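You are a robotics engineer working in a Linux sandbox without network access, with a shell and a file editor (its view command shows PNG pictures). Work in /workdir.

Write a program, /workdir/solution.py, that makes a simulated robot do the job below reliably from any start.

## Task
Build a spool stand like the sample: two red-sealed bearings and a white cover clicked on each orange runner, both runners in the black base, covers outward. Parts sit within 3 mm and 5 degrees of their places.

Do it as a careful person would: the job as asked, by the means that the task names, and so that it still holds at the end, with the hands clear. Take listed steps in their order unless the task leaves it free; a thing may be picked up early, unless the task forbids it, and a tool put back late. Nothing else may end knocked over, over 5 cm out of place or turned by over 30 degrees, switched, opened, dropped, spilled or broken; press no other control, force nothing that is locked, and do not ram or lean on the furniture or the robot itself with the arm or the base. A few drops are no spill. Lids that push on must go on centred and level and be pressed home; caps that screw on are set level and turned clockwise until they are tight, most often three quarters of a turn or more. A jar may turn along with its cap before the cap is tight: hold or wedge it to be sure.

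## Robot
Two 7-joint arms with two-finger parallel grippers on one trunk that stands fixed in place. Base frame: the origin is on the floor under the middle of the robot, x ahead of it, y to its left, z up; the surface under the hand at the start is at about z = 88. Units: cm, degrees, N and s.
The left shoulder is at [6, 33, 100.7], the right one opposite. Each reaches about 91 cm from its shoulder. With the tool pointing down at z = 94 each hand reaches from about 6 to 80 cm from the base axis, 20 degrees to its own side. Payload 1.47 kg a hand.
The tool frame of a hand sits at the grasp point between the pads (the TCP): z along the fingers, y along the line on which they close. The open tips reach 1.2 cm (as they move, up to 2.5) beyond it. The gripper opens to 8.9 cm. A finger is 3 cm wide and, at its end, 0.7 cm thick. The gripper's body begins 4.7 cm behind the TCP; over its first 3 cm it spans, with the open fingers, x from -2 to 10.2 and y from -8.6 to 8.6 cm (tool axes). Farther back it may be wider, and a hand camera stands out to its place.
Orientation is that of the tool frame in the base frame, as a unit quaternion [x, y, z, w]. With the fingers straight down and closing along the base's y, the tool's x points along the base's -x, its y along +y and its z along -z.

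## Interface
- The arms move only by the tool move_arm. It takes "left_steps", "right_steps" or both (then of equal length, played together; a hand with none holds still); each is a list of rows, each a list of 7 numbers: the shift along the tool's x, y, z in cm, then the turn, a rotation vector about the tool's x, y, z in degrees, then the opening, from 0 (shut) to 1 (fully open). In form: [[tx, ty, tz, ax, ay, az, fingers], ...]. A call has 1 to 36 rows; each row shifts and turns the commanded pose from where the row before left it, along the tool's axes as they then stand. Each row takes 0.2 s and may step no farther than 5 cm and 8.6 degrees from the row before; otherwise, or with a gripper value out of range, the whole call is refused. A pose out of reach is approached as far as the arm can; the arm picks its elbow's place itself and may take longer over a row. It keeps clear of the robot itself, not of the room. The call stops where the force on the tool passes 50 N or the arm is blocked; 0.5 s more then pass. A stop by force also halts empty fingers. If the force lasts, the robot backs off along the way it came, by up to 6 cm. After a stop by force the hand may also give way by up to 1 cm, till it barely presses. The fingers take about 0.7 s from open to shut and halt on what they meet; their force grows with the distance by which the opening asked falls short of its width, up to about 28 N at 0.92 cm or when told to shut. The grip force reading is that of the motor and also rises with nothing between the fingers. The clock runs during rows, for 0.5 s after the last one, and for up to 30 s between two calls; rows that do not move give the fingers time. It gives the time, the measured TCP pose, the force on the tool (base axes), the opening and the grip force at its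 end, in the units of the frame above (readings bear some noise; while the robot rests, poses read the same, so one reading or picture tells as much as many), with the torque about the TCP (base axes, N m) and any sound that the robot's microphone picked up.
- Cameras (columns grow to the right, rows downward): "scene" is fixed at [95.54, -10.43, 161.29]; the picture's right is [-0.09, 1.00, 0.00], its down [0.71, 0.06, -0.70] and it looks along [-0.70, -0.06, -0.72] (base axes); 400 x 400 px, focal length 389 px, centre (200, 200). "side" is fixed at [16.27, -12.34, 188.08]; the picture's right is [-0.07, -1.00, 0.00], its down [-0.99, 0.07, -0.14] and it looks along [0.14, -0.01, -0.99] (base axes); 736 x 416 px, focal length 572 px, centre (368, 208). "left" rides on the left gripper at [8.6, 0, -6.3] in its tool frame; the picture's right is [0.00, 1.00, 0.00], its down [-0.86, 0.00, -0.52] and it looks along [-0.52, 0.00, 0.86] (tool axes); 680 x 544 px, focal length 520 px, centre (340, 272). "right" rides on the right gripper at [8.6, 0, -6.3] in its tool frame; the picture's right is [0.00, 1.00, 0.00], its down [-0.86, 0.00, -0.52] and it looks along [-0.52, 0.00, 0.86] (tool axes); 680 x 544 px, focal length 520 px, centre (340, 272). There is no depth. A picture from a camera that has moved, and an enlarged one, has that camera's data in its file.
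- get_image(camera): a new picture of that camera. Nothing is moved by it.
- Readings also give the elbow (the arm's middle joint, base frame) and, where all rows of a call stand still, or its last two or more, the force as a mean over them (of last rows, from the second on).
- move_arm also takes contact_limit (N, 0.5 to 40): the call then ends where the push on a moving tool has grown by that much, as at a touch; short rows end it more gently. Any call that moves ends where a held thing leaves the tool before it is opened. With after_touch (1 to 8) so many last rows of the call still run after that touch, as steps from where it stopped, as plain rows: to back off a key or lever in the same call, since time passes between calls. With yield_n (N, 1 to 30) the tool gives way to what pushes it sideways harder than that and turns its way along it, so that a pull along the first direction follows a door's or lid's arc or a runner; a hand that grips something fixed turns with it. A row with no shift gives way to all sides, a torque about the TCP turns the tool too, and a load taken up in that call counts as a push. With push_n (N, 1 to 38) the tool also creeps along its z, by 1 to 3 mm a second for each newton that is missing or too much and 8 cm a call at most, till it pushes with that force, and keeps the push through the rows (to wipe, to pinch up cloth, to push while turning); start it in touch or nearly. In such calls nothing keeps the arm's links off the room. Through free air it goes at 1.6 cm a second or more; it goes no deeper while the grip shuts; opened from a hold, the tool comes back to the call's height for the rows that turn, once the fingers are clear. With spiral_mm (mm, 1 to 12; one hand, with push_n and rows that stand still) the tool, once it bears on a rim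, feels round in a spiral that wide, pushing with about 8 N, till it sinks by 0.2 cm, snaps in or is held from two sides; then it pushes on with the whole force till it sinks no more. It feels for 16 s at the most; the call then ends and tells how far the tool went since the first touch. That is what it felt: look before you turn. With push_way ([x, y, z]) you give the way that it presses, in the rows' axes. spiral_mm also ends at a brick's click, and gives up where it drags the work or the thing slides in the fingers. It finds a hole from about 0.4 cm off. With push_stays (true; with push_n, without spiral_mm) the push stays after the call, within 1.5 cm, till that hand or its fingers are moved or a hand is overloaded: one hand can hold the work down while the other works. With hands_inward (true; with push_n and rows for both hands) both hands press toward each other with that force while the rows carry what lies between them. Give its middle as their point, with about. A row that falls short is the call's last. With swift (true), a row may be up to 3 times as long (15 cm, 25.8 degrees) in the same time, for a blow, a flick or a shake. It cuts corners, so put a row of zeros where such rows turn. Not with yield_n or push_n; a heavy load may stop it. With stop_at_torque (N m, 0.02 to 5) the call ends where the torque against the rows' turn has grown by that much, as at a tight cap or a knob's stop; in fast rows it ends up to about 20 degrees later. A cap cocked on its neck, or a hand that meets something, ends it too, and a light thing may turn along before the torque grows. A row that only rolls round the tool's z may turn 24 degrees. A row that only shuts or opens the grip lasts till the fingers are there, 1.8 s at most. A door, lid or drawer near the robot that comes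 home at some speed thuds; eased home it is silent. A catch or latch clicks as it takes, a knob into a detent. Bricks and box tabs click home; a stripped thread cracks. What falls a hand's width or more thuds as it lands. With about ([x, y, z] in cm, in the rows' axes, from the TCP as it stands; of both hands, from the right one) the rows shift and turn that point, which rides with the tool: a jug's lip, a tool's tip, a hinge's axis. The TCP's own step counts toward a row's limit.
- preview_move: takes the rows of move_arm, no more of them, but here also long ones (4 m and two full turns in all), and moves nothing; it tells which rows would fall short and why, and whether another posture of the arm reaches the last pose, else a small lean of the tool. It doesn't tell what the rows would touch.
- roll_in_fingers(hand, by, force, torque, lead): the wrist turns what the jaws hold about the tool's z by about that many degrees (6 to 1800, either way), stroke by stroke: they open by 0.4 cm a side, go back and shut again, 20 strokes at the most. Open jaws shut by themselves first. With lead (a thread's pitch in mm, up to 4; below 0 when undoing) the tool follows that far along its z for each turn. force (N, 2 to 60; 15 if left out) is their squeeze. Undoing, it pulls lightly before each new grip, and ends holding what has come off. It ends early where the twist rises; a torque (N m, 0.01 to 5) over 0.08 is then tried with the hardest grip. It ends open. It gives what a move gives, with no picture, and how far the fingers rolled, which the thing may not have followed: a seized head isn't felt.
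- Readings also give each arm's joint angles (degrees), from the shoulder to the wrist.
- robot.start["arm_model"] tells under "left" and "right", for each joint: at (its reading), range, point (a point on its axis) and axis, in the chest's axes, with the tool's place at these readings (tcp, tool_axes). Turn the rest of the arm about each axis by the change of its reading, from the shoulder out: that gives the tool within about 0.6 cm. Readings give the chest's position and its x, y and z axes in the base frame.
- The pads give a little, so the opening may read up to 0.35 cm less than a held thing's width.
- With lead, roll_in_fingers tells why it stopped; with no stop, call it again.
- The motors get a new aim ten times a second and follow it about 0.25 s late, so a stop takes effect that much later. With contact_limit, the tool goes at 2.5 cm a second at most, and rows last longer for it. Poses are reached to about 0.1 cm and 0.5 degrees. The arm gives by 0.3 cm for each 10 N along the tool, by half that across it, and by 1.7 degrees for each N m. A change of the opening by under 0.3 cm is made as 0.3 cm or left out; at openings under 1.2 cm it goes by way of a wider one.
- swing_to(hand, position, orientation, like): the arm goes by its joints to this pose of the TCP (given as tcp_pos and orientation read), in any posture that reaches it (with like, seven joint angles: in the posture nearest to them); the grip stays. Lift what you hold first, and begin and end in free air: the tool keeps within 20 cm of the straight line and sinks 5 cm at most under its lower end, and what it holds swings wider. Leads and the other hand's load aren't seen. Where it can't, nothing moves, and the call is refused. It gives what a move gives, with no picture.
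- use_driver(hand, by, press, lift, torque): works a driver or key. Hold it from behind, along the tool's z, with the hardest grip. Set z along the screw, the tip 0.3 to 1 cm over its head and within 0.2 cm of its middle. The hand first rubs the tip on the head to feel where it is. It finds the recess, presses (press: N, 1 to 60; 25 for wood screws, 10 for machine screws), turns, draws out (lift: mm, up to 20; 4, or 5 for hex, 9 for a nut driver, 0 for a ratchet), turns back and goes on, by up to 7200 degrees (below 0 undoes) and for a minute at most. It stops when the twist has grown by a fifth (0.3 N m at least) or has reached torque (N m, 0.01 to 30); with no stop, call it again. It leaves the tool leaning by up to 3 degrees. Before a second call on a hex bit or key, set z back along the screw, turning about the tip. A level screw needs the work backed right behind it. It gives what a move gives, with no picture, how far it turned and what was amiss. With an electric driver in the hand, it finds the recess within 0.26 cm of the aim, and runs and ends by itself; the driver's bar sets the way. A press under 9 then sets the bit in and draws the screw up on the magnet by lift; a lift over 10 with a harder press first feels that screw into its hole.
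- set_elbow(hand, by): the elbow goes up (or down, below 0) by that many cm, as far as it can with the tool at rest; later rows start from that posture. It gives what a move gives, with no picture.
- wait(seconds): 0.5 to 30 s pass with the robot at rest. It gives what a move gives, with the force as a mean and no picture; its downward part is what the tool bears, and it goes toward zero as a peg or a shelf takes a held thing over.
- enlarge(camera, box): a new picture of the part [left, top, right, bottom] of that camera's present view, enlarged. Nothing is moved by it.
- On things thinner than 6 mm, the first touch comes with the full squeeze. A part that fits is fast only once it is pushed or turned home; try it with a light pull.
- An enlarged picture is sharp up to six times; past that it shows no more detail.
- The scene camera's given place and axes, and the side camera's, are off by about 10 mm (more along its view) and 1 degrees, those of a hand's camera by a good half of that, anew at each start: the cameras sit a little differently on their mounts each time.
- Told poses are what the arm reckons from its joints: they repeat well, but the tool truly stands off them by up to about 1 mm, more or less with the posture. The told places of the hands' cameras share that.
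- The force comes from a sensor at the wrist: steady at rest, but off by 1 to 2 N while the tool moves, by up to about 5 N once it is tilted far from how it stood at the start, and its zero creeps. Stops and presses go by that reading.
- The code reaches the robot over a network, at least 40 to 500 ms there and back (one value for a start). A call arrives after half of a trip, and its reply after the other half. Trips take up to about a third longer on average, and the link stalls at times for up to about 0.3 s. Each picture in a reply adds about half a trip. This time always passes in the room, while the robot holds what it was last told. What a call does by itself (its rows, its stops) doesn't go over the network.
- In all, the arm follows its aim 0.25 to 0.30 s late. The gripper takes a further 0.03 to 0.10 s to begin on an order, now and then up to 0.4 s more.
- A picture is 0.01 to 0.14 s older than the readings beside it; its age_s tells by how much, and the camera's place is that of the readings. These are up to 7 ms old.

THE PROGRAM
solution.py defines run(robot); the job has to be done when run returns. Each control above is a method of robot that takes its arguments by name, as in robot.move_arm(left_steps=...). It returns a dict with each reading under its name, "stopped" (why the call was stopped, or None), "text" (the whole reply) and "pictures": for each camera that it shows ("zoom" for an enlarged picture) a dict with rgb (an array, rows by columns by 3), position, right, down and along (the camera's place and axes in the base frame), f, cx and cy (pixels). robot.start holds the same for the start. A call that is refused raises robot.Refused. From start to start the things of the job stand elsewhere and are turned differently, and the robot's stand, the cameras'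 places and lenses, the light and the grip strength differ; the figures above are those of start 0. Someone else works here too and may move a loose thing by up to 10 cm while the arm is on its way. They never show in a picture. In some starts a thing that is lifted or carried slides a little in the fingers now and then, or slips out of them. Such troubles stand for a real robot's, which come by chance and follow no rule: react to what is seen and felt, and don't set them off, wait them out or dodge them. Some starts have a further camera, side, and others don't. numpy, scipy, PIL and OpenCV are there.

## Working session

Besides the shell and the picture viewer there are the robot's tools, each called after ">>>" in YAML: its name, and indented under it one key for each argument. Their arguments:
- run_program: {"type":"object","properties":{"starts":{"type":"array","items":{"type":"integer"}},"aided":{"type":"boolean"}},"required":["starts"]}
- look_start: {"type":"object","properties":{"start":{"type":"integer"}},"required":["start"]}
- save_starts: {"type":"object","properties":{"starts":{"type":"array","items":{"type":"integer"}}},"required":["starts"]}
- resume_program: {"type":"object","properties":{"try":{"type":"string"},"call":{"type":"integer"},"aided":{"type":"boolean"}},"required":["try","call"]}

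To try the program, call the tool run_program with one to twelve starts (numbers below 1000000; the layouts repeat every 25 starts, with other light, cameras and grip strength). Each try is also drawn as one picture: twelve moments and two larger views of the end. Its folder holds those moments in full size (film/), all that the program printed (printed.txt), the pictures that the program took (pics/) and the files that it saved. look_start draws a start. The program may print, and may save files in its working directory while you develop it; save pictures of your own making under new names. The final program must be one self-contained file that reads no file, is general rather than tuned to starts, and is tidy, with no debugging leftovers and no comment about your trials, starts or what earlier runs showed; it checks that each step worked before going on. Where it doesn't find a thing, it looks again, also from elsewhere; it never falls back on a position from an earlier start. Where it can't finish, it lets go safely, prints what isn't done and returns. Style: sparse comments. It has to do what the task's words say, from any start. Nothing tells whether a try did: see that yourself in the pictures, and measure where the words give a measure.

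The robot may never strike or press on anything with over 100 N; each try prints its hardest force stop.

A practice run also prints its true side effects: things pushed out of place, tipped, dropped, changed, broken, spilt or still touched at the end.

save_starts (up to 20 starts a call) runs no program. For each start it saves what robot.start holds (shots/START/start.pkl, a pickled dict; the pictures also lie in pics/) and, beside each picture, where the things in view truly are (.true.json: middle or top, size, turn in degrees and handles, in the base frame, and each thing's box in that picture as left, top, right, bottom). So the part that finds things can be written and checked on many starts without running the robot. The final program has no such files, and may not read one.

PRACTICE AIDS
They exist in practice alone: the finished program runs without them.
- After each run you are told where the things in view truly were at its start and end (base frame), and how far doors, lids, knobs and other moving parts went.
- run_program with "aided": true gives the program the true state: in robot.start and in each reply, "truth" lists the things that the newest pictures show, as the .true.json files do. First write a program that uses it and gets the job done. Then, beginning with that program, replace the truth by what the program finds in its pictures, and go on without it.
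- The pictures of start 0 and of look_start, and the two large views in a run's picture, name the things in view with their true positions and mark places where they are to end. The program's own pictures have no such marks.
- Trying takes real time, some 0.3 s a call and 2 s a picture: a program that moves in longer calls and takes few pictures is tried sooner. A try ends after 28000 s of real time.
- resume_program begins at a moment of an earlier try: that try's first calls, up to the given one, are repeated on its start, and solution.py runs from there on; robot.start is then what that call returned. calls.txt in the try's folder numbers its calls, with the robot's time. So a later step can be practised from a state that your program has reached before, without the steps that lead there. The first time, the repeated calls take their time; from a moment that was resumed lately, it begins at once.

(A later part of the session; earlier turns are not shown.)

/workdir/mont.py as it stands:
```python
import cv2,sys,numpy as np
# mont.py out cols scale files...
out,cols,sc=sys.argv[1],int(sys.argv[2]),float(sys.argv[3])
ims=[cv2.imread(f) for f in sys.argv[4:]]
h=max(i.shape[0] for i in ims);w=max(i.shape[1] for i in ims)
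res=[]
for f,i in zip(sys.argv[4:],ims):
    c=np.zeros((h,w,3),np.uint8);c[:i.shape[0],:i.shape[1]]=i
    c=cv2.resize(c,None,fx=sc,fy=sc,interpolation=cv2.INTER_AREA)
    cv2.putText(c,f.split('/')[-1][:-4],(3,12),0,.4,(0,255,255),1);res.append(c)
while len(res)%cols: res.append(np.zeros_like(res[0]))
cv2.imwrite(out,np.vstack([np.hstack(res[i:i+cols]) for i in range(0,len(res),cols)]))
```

View /workdir/runs/036_start2025/pics/168_right.png

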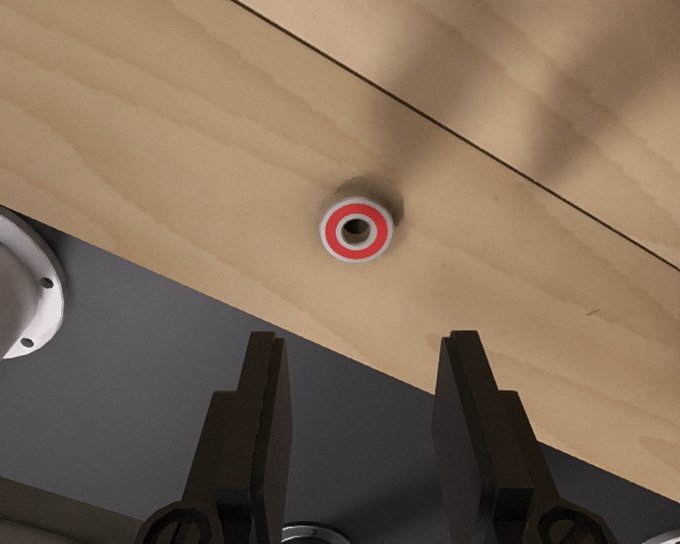

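```bash
cd /workdir && sed -n '160,170p' runs/036_start2025/calls.txt | cut -c1-200; ls runs/036_start2025/pics | grep -E "^1[5-9][0-9]" | tr '\n' ' '; grep -n "def box_around" -A22 src/*.py | cut -d- -f3-; grep -n "def view" -A30 src/*.py | cut -d- -f3-
```

```text
160 370.4 s move_arm
161 371.7 s move_arm
162 373.2 s move_arm
163 374.9 s move_arm
164 377.1 s move_arm
165 382.7 s move_arm
166 383.0 s enlarge
167 384.4 s move_arm
168 390.6 s move_arm
169 394.4 s move_arm
170 395.7 s move_arm
150_right.json 150_right.png 157_right.json 157_right.png 164_right.json 164_right.png 168_right.json 168_right.png 173_zoom.json 173_zoom.png 176_zoom.json 176_zoom.png 184_right.json 184_right.png 188_right.json 188_right.png 197_zoom.json 197_zoom.png src/e_job.py:122:    def box_around(self, arm, point):
        camera, half = Camera(arm.lens, arm.pose @ arm.mount @ arm.correction, arm.fingers), np.array([125, 100])
        middle = np.clip(camera.project(point), half, camera.size - half)
        return [int(side) for side in (*(middle - half), *(middle + half))]

    def overhead(self, x, y, lean=0):
        """The hand's pose that has its camera high over this place, looking down."""
        return shift(x, y, TABLE + 42) @ turn(y=-lean - CAMERA_LEAN) @ turn(z=180) @ DOWN @ shift(*-CAMERA)

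    def survey(self, arm, places):
        for x, y, lean in places:
            self.travel(arm, self.lifted(arm, self.overhead(x, y, lean), 0), settle=2)
            self.surveys.append((arm, self.view(arm).picture, arm.fingers))

    def take_stock(self, calibrated=False):
        """Finds the parts, and the room between them, in the survey pictures."""
        self.floor, sightings = Floorplan(), []
        for arm in self.arms:
            arm.wood = wood_tone(picture for owner, picture, _ in self.surveys if owner is arm)
        for arm, picture, fingers in self.surveys:
            view = View(picture, arm.correction, fingers, arm.wood)
            fits = detect_loose(view, arm.table, ON_TABLE if calibrated else UNCALIBRATED)
            self.floor.carve(view, [fit.shape.at(fit.pose) for _, fit in fits], arm.table)
src/e_job.py:110:    def view(self, arm, box=None, of_load=False):
        if box is None:
            picture = self.link('get_image', camera=arm.side)['pictures'][arm.side]
        else:
            picture = self.link('enlarge', camera=arm.side, box=box)['pictures']['zoom']
        blockers = arm.fingers + self.other(arm).fingers
        if arm.load and not of_load:
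            blockers += arm.load.shape.at(arm.pose @ arm.hold).plain()
        view = View(picture, arm.correction, blockers, arm.wood)
        arm.wood[2] = view.wood[2]
        return view

    def box_around(self, arm, point):
        camera, half = Camera(arm.lens, arm.pose @ arm.mount @ arm.correction, arm.fingers), np.array([125, 100])
        middle = np.clip(camera.project(point), half, camera.size - half)
        return [int(side) for side in (*(middle - half), *(middle + half))]

    def overhead(self, x, y, lean=0):
        """The hand's pose that has its camera high over this place, looking down."""
        return shift(x, y, TABLE + 42) @ turn(y=-lean - CAMERA_LEAN) @ turn(z=180) @ DOWN @ shift(*-CAMERA)

    def survey(self, arm, places):
        for x, y, lean in places:
            self.travel(arm, self.lifted(arm, self.overhead(x, y, lean), 0), settle=2)
            self.surveys.append((arm, self.view(arm).picture, arm.fingers))

    def take_stock(self, calibrated=False):
        """Finds the parts, and the room between them, in the survey pictures."""
        self.floor, sightings = Floorplan(), []
        for arm in self.arms:
            arm.wood = wood_tone(picture for owner, picture, _ in self.surveys if owner is arm)

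src/e_job.py:319:    def views_around(self, arm, part):
        x, y = part.centre[:2]
        for dx, dy, lean in ((0, 0, 0), (-6, 10, 0), (6, -10, 0), (-8, 0, 20), (8, 14, 0), (-10, -14, 0)):
            place = np.clip(x + dx, 34, self.floor.edge + 32), np.clip(y + dy, -34, 34)
            self.travel(arm, self.lifted(arm, raised(self.overhead(*place, lean), -6), 0), settle=2)
            yield self.view(arm)

    def slanting_views(self, arm, part):
        """Views in which a bearing on its rim would show its seal; each search takes them somewhere else."""
        relief, outward = self.relief(), heading(part.centre - arm.chain.shoulder)
        place = part.centre + apply(turn(z=100 * part.searches), (12 * (part.searches % 3 > 0), 0, 0))
        for yaw in np.array([-130, -70, -10, 50, 110]) + part.searches * 23 % 60:
            tool = shift(*place[:2], TABLE + CRUISE) @ turn(z=outward + 180 + yaw) @ DOWN @ shift(x=11)
            if self.effort(arm, tool, arm.opening, relief, 0) < BLOCKED:
                self.travel(arm, tool, settle=2)
                yield self.view(arm)

    def search(self, arm, part):
        slanting = self.slanting_views(arm, part) if part.kind == 'bearing' and part.fallen else ()
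        for view in itertools.chain(self.views_around(arm, part), slanting):
            if self.sight(arm, view, part):
                part.searches = 0
                for other in self.parts:
                    if other.lost and not other.fallen:
                        self.sight(arm, view, other)
                return
        part.fallen, part.searches = True, part.searches + 1
        raise Trouble(f'a {part.kind} cannot be found')

    def measure_hold(self, arm):
        """Measures where the held part sits in the fingers."""
```

```bash
cd /workdir && ls runs/036_start2025/pics | grep -E "^1[6-9][0-9]" | tr '\n' ' '; python mont.py v/m.png 2 0.6 runs/036_start2025/pics/173_zoom.png runs/036_start2025/pics/176_zoom.png; cat runs/036_start2025/pics/176_zoom.json | head -30; ls runs/036_start2025
```

```text
164_right.json 164_right.png 168_right.json 168_right.png 173_zoom.json 173_zoom.png 176_zoom.json 176_zoom.png 184_right.json 184_right.png 188_right.json 188_right.png 197_zoom.json 197_zoom.png {"position": [49.45, 20.08, 99.85], "right": [0.603, -0.7977, 0.0006], "down": [-0.6861, -0.5183, 0.5105], "along": [-0.4069, -0.3082, -0.8598], "f": 1414.7, "cx": 277.4, "cy": -38.1, "age_s": 0.113}calls.txt
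film
film.png
fit0052.jpg
fit0055.jpg
fit0060.jpg
fit0063.jpg
fit0069.jpg
fit0071.jpg
fit0074.jpg
fit0079.jpg
fit0083.jpg
fit0091.jpg
fit0093.jpg
fit0096.jpg
fit0102.jpg
fit0105.jpg
fit0111.jpg
fit0113.jpg
fit0121.jpg
fit0124.jpg
fit0131.jpg
fit0137.jpg
fit0140.jpg
fit0145.jpg
fit0148.jpg
fit0155.jpg
fit0158.jpg
fit0166.jpg
fit0178.jpg
fit0180.jpg
fit0183.jpg
fit0188.jpg
fit0191.jpg
fit0199.jpg
fit0202.jpg
fit0211.jpg
fit0217.jpg
fit0220.jpg
fit0226.jpg
fit0230.jpg
fit0238.jpg
fit0240.jpg
fit0247.jpg
fit0251.jpg
fit0257.jpg
fit0262.jpg
fit0265.jpg
fit0266.jpg
fit0274.jpg
fit0275.jpg
fit0277.jpg
fit0284.jpg
fit0288.jpg
fit0294.jpg
fit0298.jpg
fit0301.jpg
fit0302.jpg
fit0310.jpg
fit0311.jpg
fit0313.jpg
fit0320.jpg
fits.pkl
floor.png
log.txt
pics
printed.txt
solution.py
```

View /workdir/v/m.png

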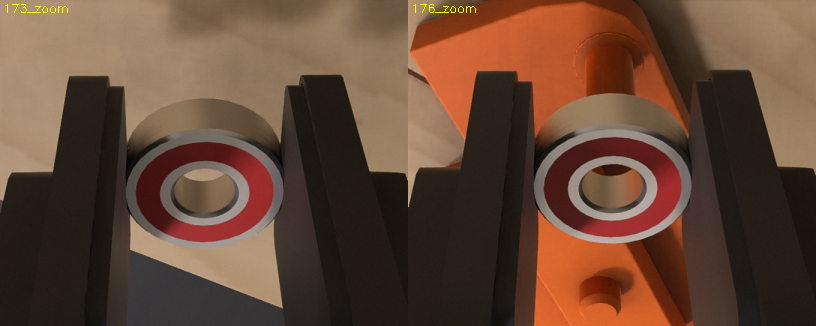

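View /workdir/runs/036_start2025/fit0166.jpg

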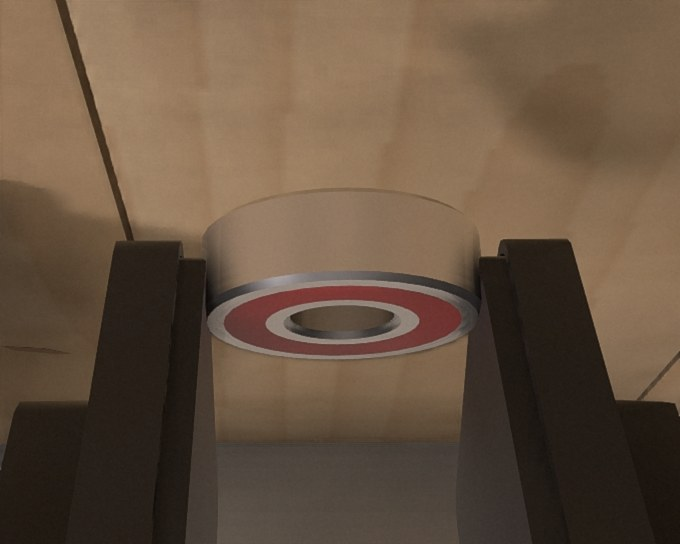

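```bash
cd /workdir && grep -n "lean" src/*.py | cut -c1-170 | head -50; grep -h "> pick" runs/03[456]_start*/log.txt | grep bearing | grep -oE "lean-?[0-9]+" | sort | uniq -c; grep -l "cannot be made out" runs/03[1-6]_start*/log.txt
```

```text
src/c_arm.py:33:    def step(self, joints, goal, lean=None):
src/c_arm.py:34:        """The least change of the joints toward the goal; with lean, the elbow goes that far to the left."""
src/c_arm.py:38:        if lean is not None:
src/c_arm.py:40:            miss = np.r_[miss, lean - (points[3] - self.shoulder) @ left]
src/c_arm.py:49:    def solve(self, goal, lean=0):
src/c_arm.py:52:        joints[6] = self.roll_sense * lean_and_roll(inv(self.forward(joints)[0]) @ goal)[1]
src/c_arm.py:53:        for leaning in np.linspace(0, lean, abs(lean) // 2 + 1):
src/c_arm.py:55:                joints, miss = self.step(joints, goal, leaning)
src/c_arm.py:76:    def lean(self, joints):
src/c_arm.py:83:        return max(self.overhang(joints) - 0.3, (abs(self.lean(joints)) - 20) / 4, (abs(joints[2]) - 130) / 20,
src/c_arm.py:115:def lean_and_roll(step):
src/c_arm.py:116:    """Splits a turn into the lean of the z axis (a rotation vector) and the roll about it."""
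src/c_arm.py:118:    lean = axis / max(norm(axis), 1e-9) * angle_between(UP, step[:3, 2])
src/c_arm.py:119:    return lean, heading((turn(*-lean) @ step)[:3, 0])
src/c_arm.py:123:    lean, roll = lean_and_roll(inv(start) @ goal)
src/c_arm.py:125:    count = int(max(norm(way) / pace, np.hypot(norm(lean), roll) / 8)) + 1
src/c_arm.py:126:    return [shift(*(t * way)) @ start @ turn(*(t * lean)) @ turn(z=t * roll) for t in np.linspace(0, 1, count + 1)]
src/c_arm.py:133:    lean = np.cross(axis * np.sign(axis[1]), (0, 1, 0))
src/c_arm.py:134:    rotation = cv2.Rodrigues(lean * np.arcsin(norm(lean)) / max(norm(lean), 1e-9))[0]
src/c_arm.py:214:        roll, joints = lean_and_roll(inv(start) @ goal)[1], self.chain.solve(goal)
src/c_arm.py:228:            if self.sign * self.chain.lean(self.joints) > 0:
src/c_arm.py:250:        postures = [self.chain.solve(way[0], lean) for lean in (6, 0, 11, 16, -6)] if now else []
src/d_table.py:123:    def __init__(self, part, spot, yaw, width, lean=0, cost=0.0):
src/d_table.py:124:        self.width, self.lean, self.cost = width, lean, cost + abs(lean) / 12
src/d_table.py:127:        along = 1.3 * np.clip(lean / 20, -1, 1)
src/d_table.py:128:        rise = (1.5 - abs(along)) * np.sin(np.radians(abs(lean))) - 0.08 * bool(lean)
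src/d_table.py:129:        self.tool = (inv(part.pose) @ shift(*spot) @ shift(z=rise) @ turn(z=yaw) @ DOWN @ turn(y=lean)
src/d_table.py:133:def grips_across(part, places, leans):
src/d_table.py:144:        for flip, lean in itertools.product((0, 180), leans):
src/d_table.py:145:            yield Grip(part, spot, yaw + flip, high[1] - low[1], lean, abs(x) / 4 + depths[0] - depth)
src/d_table.py:148:def bearing_grips(part, leans):
src/d_table.py:151:    ways = [(lean, 0, 0) for lean in leans]
src/d_table.py:154:    for yaw, (lean, aside, rise) in itertools.product(range(0, 360, 15), ways):
src/d_table.py:157:        yield Grip(part, apply(shift(*spot) @ turn(z=yaw), (aside, 0, rise)), yaw, 2 * BEARING_RADIUS, lean, cost)
src/d_table.py:160:def grips_for(part, leans=(0,)):
src/d_table.py:162:        return list(bearing_grips(part, leans))
src/d_table.py:164:    grips = list(grips_across(part, (*places, -4.2, 4.2) if part.askew else places, leans))
src/d_table.py:167:        grips += [Grip(part, block, heading(part.pose[:3, 1]) + flip, 5.16, lean, 1.0)
src/d_table.py:168:                  for flip in (0, 180) for lean in leans]
src/e_job.py:73:            arm.move(stage if arm.keeps_in(stage) else last @ turn(z=-lean_and_roll(inv(arm.aim) @ last)[1]))
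src/e_job.py:127:    def overhead(self, x, y, lean=0):
src/e_job.py:129:        return shift(x, y, TABLE + 42) @ turn(y=-lean - CAMERA_LEAN) @ turn(z=180) @ DOWN @ shift(*-CAMERA)
src/e_job.py:132:        for x, y, lean in places:
src/e_job.py:133:            self.travel(arm, self.lifted(arm, self.overhead(x, y, lean), 0), settle=2)
src/e_job.py:166:        for ahead, lean in ((8, 0), (22, 15), (15, -10)):
src/e_job.py:170:                self.survey(arm, [(max(self.floor.edge + ahead, 36), y, lean) for y in ys])
src/e_job.py:321:        for dx, dy, lean in ((0, 0, 0), (-6, 10, 0), (6, -10, 0), (-8, 0, 20), (8, 14, 0), (-10, -14, 0)):
src/e_job.py:323:            self.travel(arm, self.lifted(arm, raised(self.overhead(*place, lean), -6), 0), settle=2)
src/e_job.py:439:    def takes(self, arm, part, leans=(0,)):
src/e_job.py:447:        costed = [(cost(grip), grip) for grip in grips_for(part, leans)]
      1 lean-12
      1 lean-32
    168 lean0
      5 lean12
      2 lean42
runs/036_start2025/log.txt
```

```bash
cd /workdir && cat src/f_build.py
```

```text
ENGAGEMENT = {'bearing': PEG_TOP - BEARING_SEAT, 'cover': PEG_TOP - COVER_SEAT, 'runner': TONGUE}
SEATS_FOR = {'bearing': ('axle 1', 'axle 2'), 'cover': ('cover',), 'runner': ('slot 1', 'slot 2'), 'base': ()}
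NUDGES = [[(0, 0), *circle((0, 0), radius, 8)[first::2]] for radius, first in ((0.13, 0), (0.2, 1), (0.25, 0))]
SEATED = (0.15, 0.15, 0.15, 1.5, 1.5, 1.5)
EXTRA_CARRY = 3.0
PATIENCE = 50


def seat_tools(seat):
    """Poses of the hand, in the runner's frame, that bring a bearing or the cover to its seat."""
    if seat == 'cover':
        height = COVER_SEAT + FINGER_GAP + tip_reach(WIDTH)
        return [shift(0, WIDTH / 2, height) @ turn(z=flip) @ DOWN for flip in (0, 180)]
    above, side = raised(SEATS[seat], FINGER_GAP + tip_reach(2 * BEARING_RADIUS)), np.sign(SEATS[seat][0, 3])
    return [above @ turn(z=side * slant + flip) @ DOWN for slant in (22, 40) for flip in (0, 180)]


def empty_seats(holder):
    seats = SEATS_FOR['runner'] if holder.kind == 'base' else SEATS_FOR['bearing'] + SEATS_FOR['cover']
    return [seat for seat in seats if seat not in holder.mounted]


def joints_made(part):
    return part.fastened + sum(1 + joints_made(item) for item in part.mounted.values())


class Builder(Workshop):
    """The steps of the assembly."""

    @property
    def base(self):
        return self.all('base')[0]

    @property
    def taker(self):
        """The hand that sets the runners into the base."""
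        return self.nearest_arm(self.base)

    # -- where the work is done

    def seat_effort(self, arm, pose, seat, relief):
        opening = 4.8 if seat == 'cover' else 3.2
        return min(self.effort(arm, pose @ tool, opening, relief) for tool in seat_tools(seat))

    def cover_effort(self, arm, runner, grip):
        return self.effort(arm, runner.pose @ SEATS['cover'] @ grip.tool, grip.opening, self.relief(runner))

    def place_runner(self, runner):
        """Carries a runner to a better spot if that saves trouble later."""
        giver, ends = self.other(self.taker), end_grips(runner)
        stock = {kind: sorted(self.all(kind), key=lambda part: norm(part.centre - runner.centre))
                 for kind in ('bearing', 'cover')}
        hands = {'cover': self.arms}
        for seat in empty_seats(runner):
            item = stock['cover' if seat == 'cover' else 'bearing'].pop(0)
            hands[seat] = [arm for arm in self.arms if self.takes(arm, item)] or self.arms

        def suits(pose, relief):
            cost = min(EXTRA_CARRY, *(self.effort(giver, pose @ grip.tool, grip.opening, relief) for grip in ends))
            for seat, able in hands.items():
                cost += min(self.seat_effort(arm, pose, seat, relief) + EXTRA_CARRY * (arm not in able)
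                            for arm in self.arms)
            return cost

        staying = suits(runner.pose, self.relief(runner))
        points = apply(runner.pose, runner.shape.points)
        if self.reserved and Relief(self.floor, self.reserved).room(points).min() < 0.5:
            staying += 2 * EXTRA_CARRY
        worth_it = staying > (BLOCKED + EXTRA_CARRY if runner.mounted else EXTRA_CARRY)
        return worth_it and self.relocate(runner, self.arms, suits, staying - 1.0)

    def base_effort(self, pose, relief):
        edges = [edge_grip(0, flip) for flip in (0, 180)]
        return max(min(self.effort(self.taker, pose @ SEATS[slot] @ edge, 3.4, relief) for edge in edges)
                   for slot in empty_seats(self.base))

    def base_lanes(self):
        """Ways along which the base could be slid into reach, each with the shape that it would sweep."""
        base, shoulder = self.base, self.taker.chain.shoulder
        for swerve in (0, -20, 20, -40, 40):
            step = apply(turn(z=heading(shoulder - base.centre) + swerve), (1, 0, 0))
            for distance in range(2, 32):
                if norm((base.centre + distance * step - shoulder)[:2]) < 64:
                    points = apply(base.pose, SHAPES['base'].points)
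                    yield distance * step, Shape([('black', np.vstack([points, points + distance * step]))])
                    break

    def place_base(self):
        base = self.base
        if self.relocate(base, [self.taker], self.base_effort, BLOCKED):
            return
        if self.base_effort(base.pose, Relief(self.floor, [])) < np.inf:
            return self.slide_free(base)
        relief = self.relief(base)
        way, _ = max(self.base_lanes(), key=lambda lane: min(relief.room(footprint(lane[1].points, 0.5)).min(), 1.5))
        self.drag(self.taker, base, way)

    def bring_near(self, arm, items, runner):
        """Carries one of the items to where this hand can take it for the runner."""
        def suits(pose, relief):
            return min((self.effort(arm, pose @ grip.tool, grip.opening, relief) for grip in grips), default=np.inf)

        items = sorted(items, key=lambda item: norm(item.centre - runner.centre))
        for item in items:
            grips = grips_for(item)[::4] if item.kind == 'bearing' else [
                grip for grip in grips_for(item)[:6] if self.cover_effort(arm, runner, grip) < BLOCKED]
            if self.relocate(item, [arm], suits):
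                return
        self.slide_free(items[0])

    # -- mounting

    def attach(self, holder, seat, item):
        self.parts.remove(item)
        holder.mounted[seat], item.lost = item, False

    def detach(self, holder, seat):
        item = holder.mounted.pop(seat)
        item.pose = holder.pose @ SEATS[seat]
        item.lost = item.fallen = True
        self.parts.append(item)

    def sits(self, view, holder, seat, item):
        """Whether the picture shows the item on this seat; None where the seat is out of sight."""
        around = Part(holder.kind)
        around.mounted = {name: other for name, other in holder.mounted.items() if name != seat}
        view, place, shape = view.behind([around.shape.at(holder.pose)]), holder.pose @ SEATS[seat], item.shape
        for search in (0.1, 0.25):
            fit = Fit(view, shape, place, item.limited(SEATED), search=search)
            off = inv(place) @ fit.pose
            if fit.score > 0.45 and norm(apply(off, shape.centre) - shape.centre) < 0.3 and norm(rotvec(off)) < 5:
                return True
        return False if view.share_seen(shape, place) > 0.6 else None

    def confirm(self, arm, holder, seat):
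        item = holder.mounted[seat]
        for _ in range(2):
            view = self.inspect(arm, arm.aim, holder)
            if view and self.sits(view, holder, seat, item):
                return
        self.detach(holder, seat)
        raise Trouble(f'a {item.kind} does not sit where it should')

    def aim_at(self, arm, holder, tool):
        """Measures the holder for the hand's pose `tool` in its frame, following it if it has moved."""
        for _ in range(3):
            view = self.inspect(arm, holder.pose @ tool, holder)
            if view:
                break
            if self.effort(arm, holder.pose @ tool, arm.opening + 0.8, self.relief(holder, arm.load)) > BLOCKED:
                raise Trouble(f'the {holder.kind} has moved out of reach')
        else:
            raise Trouble(f'the {holder.kind} cannot be made out')
        self.check_bearings(view, holder)

    def check_bearings(self, view, holder):
        for seat, item in list(holder.mounted.items()):
            if item.kind == 'bearing' and self.sits(view, holder, seat, item) is False:
                self.detach(holder, seat)
                raise Trouble('a bearing has left its axle')

    def mount(self, arm, holder, seat, spin=0, aimed=False):
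        """Lowers the held part onto its seat, and lets go once it is down."""
        part, place = arm.load, SEATS[seat] @ turn(z=spin)
        engagement = ENGAGEMENT[part.kind]

        def tool(above, nudge=(0, 0)):
            return raised(holder.pose @ shift(*nudge) @ place, above) @ inv(arm.hold)

        def feel_in(nudges):
            """The gap that is left once the part has found its way in, or None."""
            for nudge in nudges:
                arm.move_exactly(tool(engagement + 0.2, nudge))
                arm.move(tool(-0.5, nudge), pace=0.15, touch=8)
                gap = (arm.pose - tool(0))[2, 3]
                if self.link.snapped or -0.3 < gap < engagement - 0.27:
                    return gap
                arm.move(raised(arm.aim, 0.5))
                if abs(gap - engagement) > 0.35:
                    break
            return None

        self.link.snapped = False
        for attempt, nudges in enumerate(NUDGES + NUDGES[:1]):
            if attempt or not aimed:
                self.aim_at(arm, holder, place @ inv(arm.hold))
            self.measure_hold(arm)
            try:
                self.travel(arm, tool(engagement + 0.9), settle=2)
            except Hindered:
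                arm.move(self.lifted(arm, arm.aim, arm.aim[2, 3] + 3))
                continue
            view = self.measure_hold(arm).behind([part.shape.at(part.pose)])
            moved_away = view.share_bare(holder.shape.at(holder.pose)) > 0.2
            gap = None if moved_away else feel_in(nudges)
            if gap is not None:
                break
            arm.move(raised(arm.aim, 2))
        else:
            arm.fail(tool(0), f'cannot get the {part.kind} onto its seat')
        if part.kind == 'runner' or gap > 0.2:
            arm.move(raised(arm.aim, -1.2), pace=0.15, touch=14)
        arm.release(0.7)
        self.attach(holder, seat, part)
        arm.move(self.lifted(arm, arm.aim, arm.aim[2, 3] + 4.5))
        self.confirm(arm, holder, seat)

    def fit_out(self, runner, seat):
        """Puts a bearing or a cover on the runner, or brings one a step nearer to that."""
        relief = self.relief(runner)
        efforts = {arm: self.seat_effort(arm, runner.pose, seat, relief) for arm in self.arms}
        able = [arm for arm in self.arms if efforts[arm] < BLOCKED]
        if not able:
            return self.slide_free(runner)
        items = self.all('cover' if seat == 'cover' else 'bearing')
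        options = []
        for arm, item in itertools.product(able, items):
            way = 0.5 * self.parked(arm) + norm(item.centre - runner.centre) / 30
            for cost, grip in self.takes(arm, item):
                seating = self.cover_effort(arm, runner, grip) if seat == 'cover' else efforts[arm]
                if seating < BLOCKED:
                    options.append((cost + way + seating, arm, item, grip))
        if not options:
            return self.bring_near(min(able, key=efforts.get), items, runner)
        _, arm, item, grip = min(options, key=lambda option: option[0])
        tool, relief = SEATS[seat] @ grip.tool, self.relief(runner, item)
        if item.kind == 'bearing':
            tool = min(seat_tools(seat), key=lambda tool: self.effort(arm, runner.pose @ tool, 3.2, relief))
        # With the runner measured beforehand, the part can be carried low.
        self.aim_at(arm, runner, tool)
        self.pick(arm, item, grip)
        spin = heading(tool[:3, 0]) - heading(inv(arm.hold)[:3, 0]) if item.kind == 'bearing' else 0
        self.mount(arm, runner, seat, spin, aimed=True)

    def click_cover(self, runner):
        """Presses on the cover's rib with the shut fingers until it snaps."""
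        relief = self.relief(runner)
        tools = [shift(0, 2.15, THICKNESS + tip_reach(0)) @ turn(z=yaw) @ DOWN for yaw in (0, 180, 90, -90)]
        arm, tool = min(itertools.product(self.arms, tools), key=lambda way: (
            self.effort(way[0], runner.pose @ way[1], 0.0, relief) + norm(runner.pose @ way[1] - way[0].aim) / 20))
        for pace in (0.15, 0.15, 0.3):
            if self.link.snapped:
                break
            self.aim_at(arm, runner, tool)
            arm.set_opening(0)
            self.travel(arm, raised(runner.pose @ tool, 1.0))
            if arm.move(raised(arm.aim, -1.6), pace=0.15, touch=4)['stopped']:
                arm.press(pace)
            arm.move(raised(runner.pose @ tool, 3))
        if not self.link.snapped:
            self.detach(runner, 'cover')
            self.parts[-1].lost = False
            raise Trouble('a cover does not snap on')
        runner.fastened = True
        self.inspect(arm, arm.aim, runner)

    # -- from hand to hand

    def best_meeting(self, part, arm, grip, edge):
        """A pose of the part in the air, and its cost, for this arm's grip and the other one's grip on the edge.

        The part is rolled so that each hand leans to its own side.
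        """
        relief = self.relief(part)
        edge_up = np.array([0, -arm.sign, 1]) / np.sqrt(2)
        face_up = -np.sign(grip.tool[2, 2]) * np.array([0, arm.sign, 1]) / np.sqrt(2)
        rolled = frame(np.column_stack([np.cross(edge_up, face_up), edge_up, face_up]))

        def rest(pose):
            return (self.effort(arm, pose @ grip.tool, grip.opening, relief)
                    + self.effort(self.other(arm), pose @ edge, 4.5, relief))

        options = []
        for x, y in itertools.product(np.arange(max(self.floor.edge + 7, 42), 64, 4), range(-16, 13, 4)):
            risk = max(7 - relief.room((x, y)), 0) / 5 + max(self.floor.edge + 11 - x, 0) / 5
            for swing in (0, -25, 25, -45, 45):
                cost = abs(swing) / 60 + abs(y + 2) / 20 + abs(x - 52) / 25 + risk
                pose = shift(x, y, TABLE + 7.5) @ turn(z=swing) @ rolled
                options.append((cost, functools.partial(rest, pose), pose))
        return cheapest(options, BLOCKED, 120)

    def hand_over(self, giver, taker, meeting, grip, width):
        part = giver.load
        self.measure_hold(giver)
        self.travel(giver, meeting @ inv(giver.hold), settle=2)
        self.measure_hold(giver)
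        taker.set_opening(width + 2.0)
        self.travel(taker, part.pose @ grip @ shift(z=-8), alone=False, settle=2)
        try:
            giver.check_load()
            self.measure_hold(giver)
            fit = best_fit(self.view(taker), part.shape, [part.pose], (0.3, 0.3, 0.3, 0.5, 0.5, 0.5), search=0.5)
            tool = (fit.pose if fit.score > 0.5 else part.pose) @ grip
            taker.move(tool @ shift(z=-4.5))
            taker.approach(tool, settle=1)
            taker.take(part, inv(grip), width)
        except Trouble:
            taker.back_off(8)
            raise
        giver.release(1.6)
        giver.back_off(8)
        self.park(giver)
        taker.check_load()

    def free_ends(self, part, arm):
        """Carries the part to where this hand can take it by either end."""
        ends = end_grips(part)

        def suits(pose, relief):
            efforts = [self.effort(arm, pose @ grip.tool, grip.opening, relief) for grip in ends]
            return max(min(efforts[0::2]), min(efforts[1::2]), min(efforts[:2]), min(efforts[2:]))

        if not self.relocate(part, [arm], suits):
            self.slide_free(part)

    def stand_up(self, runner):
        """Passes a finished runner to the hand that sets it upright into the base."""
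        base, taker = self.base, self.taker
        giver = self.other(taker)
        if self.base_effort(base.pose, self.relief(base)) > 2 * EXTRA_CARRY:
            return self.place_base()
        options = []
        for grip, slot, flip in itertools.product(end_grips(runner), empty_seats(base), (0, 180)):
            edge = edge_grip(-0.7 * np.sign(grip.tool[0, 3]), flip)
            cost = (self.effort(giver, runner.pose @ grip.tool, grip.opening, self.relief(runner))
                    + self.effort(taker, base.pose @ SEATS[slot] @ edge, 3.4, self.relief(runner, base)))
            meeting, more = self.best_meeting(runner, giver, grip, edge) if cost < BLOCKED else (None, 0)
            if meeting is not None:
                options.append((cost + more, grip, slot, edge, meeting))
        if not options:
            return self.free_ends(runner, giver)
        _, grip, slot, edge, meeting = min(options, key=lambda option: option[0])
        self.pick(giver, runner, grip)
        self.hand_over(giver, taker, meeting, edge, THICKNESS)
        self.mount(taker, base, slot)

    def turn_over(self, part):
        """Passes a part that lies face down to the other hand, which lays it down on its other face."""
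        options = []
        for arm, grip, flip in itertools.product(self.arms, end_grips(part), (0, 180)):
            edge = edge_grip(-0.7 * np.sign(grip.tool[0, 3]), flip, PLATE)
            cost = self.effort(arm, part.pose @ grip.tool, grip.opening, self.relief(part))
            meeting, more = self.best_meeting(part, arm, grip, edge) if cost < BLOCKED else (None, 0)
            if meeting is not None:
                options.append((cost + more, arm, grip, edge, meeting))
        if not options:
            return self.free_ends(part, self.nearest_arm(part))
        _, arm, grip, edge, meeting = min(options, key=lambda option: option[0])
        self.pick(arm, part, grip)
        self.hand_over(arm, self.other(arm), meeting, edge, PLATE)
        self.put_aside(self.other(arm))

    # -- setbacks

    def found_seated(self, arm, tool, part):
        """Looks whether a dropped part has fallen onto a seat beneath it."""
        for holder in self.all('base' if part.kind == 'runner' else 'runner'):
            seats = [seat for seat in SEATS_FOR[part.kind] if seat in empty_seats(holder)
                     and norm((apply(holder.pose @ SEATS[seat], SHAPES[part.kind].centre) - part.centre)[:2]) < 3]
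            if holder.lost or not seats:
                continue
            self.travel(arm, self.look_pose(arm, tool, holder), settle=2)
            view = self.view(arm)
            for seat in seats:
                loaded = copy.copy(holder)
                loaded.mounted = {**holder.mounted, seat: part}
                fit = best_fit(view, loaded.shape, [holder.pose], FLUSH, search=0.5)
                loaded.pose = fit.pose if fit.score > 0.6 else holder.pose
                if self.sits(view, loaded, seat, part):
                    holder.pose = loaded.pose
                    self.attach(holder, seat, part)
                    return True
            self.sight(arm, view, part)
        return False

    def find(self, part):
        """Looks for a part that is not where it was: on the seats near by, then on the table."""
        arm = self.nearest_arm(part)
        arm.set_opening(FULL_OPENING)
        tool = turn(z=heading(part.centre - arm.chain.shoulder) + 180) @ DOWN
        if part.fallen and self.found_seated(arm, tool, part):
            return
        try:
            if part.lost:
                self.search(arm, part)
        except Trouble:
            if part.mounted and not part.fastened:
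                self.detach(part, list(part.mounted)[-1])
            raise
        facing = heading(part.pose[:3, 2]) - heading(tool[:3, 0])
        yaws = [facing, facing + 180] if part.kind == 'bearing' and part.pose[2, 2] < 0.7 else [0, 60, -60]
        for yaw in yaws if part.fallen else ():
            view = self.inspect(arm, turn(z=yaw) @ tool, part)
            if view:
                if part.pose[2, 2] > 0 and not part.fastened:
                    self.check_bearings(view, part)
                return

    def straighten(self, part):
        """Gets a part that has come down askew to lie flat; what it touches may shift in doing so."""
        touched = [other for other in self.neighbours(part, None) if cdist(part.outline, other.outline).min() < 1]
        part.align(np.cross(UP, part.pose[:3, 2]))
        takes = [] if part.on_rim else self.any_takes(part)
        cost, arm, grip = min(takes, key=lambda take: take[0], default=(np.inf, None, None))
        try:
            if part.on_rim:
                self.topple(part)
            elif cost > (4 if part.kind == 'bearing' and not part.dragged else BLOCKED):
                self.slide_free(part)
            else:
                self.pick(arm, part, grip)
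                self.put_aside(arm)
        finally:
            for other in touched:
                other.lost = True

    # -- the whole

    def next_step(self):
        for arm in self.arms:
            if arm.load:
                return self.put_aside(arm)
        for part in reversed(self.parts):
            if part.askew and not part.lost:
                return self.straighten(part)
        for part in sorted(reversed(self.parts), key=lambda part: (part.kind == 'bearing', not part.fallen)):
            if part.lost:
                return self.find(part)
        for part in self.parts:
            if part.pose[2, 2] < 0 and not part.fastened:
                return self.turn_over(part)
        runners = sorted(self.all('runner'), key=lambda runner: (-len(runner.mounted), runner.centre[0]))
        for runner in runners:
            if not runner.fastened:
                if not self.place_runner(runner):
                    seats = empty_seats(runner)
                    self.fit_out(runner, seats[0]) if seats else self.click_cover(runner)
                return
        self.reserved = []
        self.stand_up(runners[0])

    def build(self):
        self.explore()
        if self.base_effort(self.base.pose, self.relief(self.base)) == np.inf:
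            self.reserved = [swept for _, swept in self.base_lanes()][:1]
        most = idle = 0
        while self.all('runner'):
            try:
                self.next_step()
            except Trouble as trouble:
                print(f'Setback: {trouble}.')
                idle += 2
                self.retreat(far=idle > 8)
            made = sum(map(joints_made, self.parts))
            most, idle = max(most, made), 0 if made > most else idle + 1
            if idle > PATIENCE:
                raise Trouble('the work no longer gets on')

    def left_undone(self):
        if len(self.parts) + sum(map(joints_made, self.parts)) < sum(NEEDED.values()):
            return 'nothing has been assembled'
        loose = [f'{len(self.all(kind))} {kind}(s) not mounted' for kind in ENGAGEMENT if self.all(kind)]
        return ', '.join(loose + ['a cover not clicked on' for runner in self.all('runner')
                                  if 'cover' in runner.mounted and not runner.fastened])


def run(robot):
    builder = Builder(robot)
    try:
        builder.build()
    except Trouble as trouble:
        print(f'Not finished, as {trouble}: {builder.left_undone()}.')
    finally:
        for arm in sorted(builder.arms, key=lambda arm: arm.load is not None):
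            builder.let_go(arm)
```

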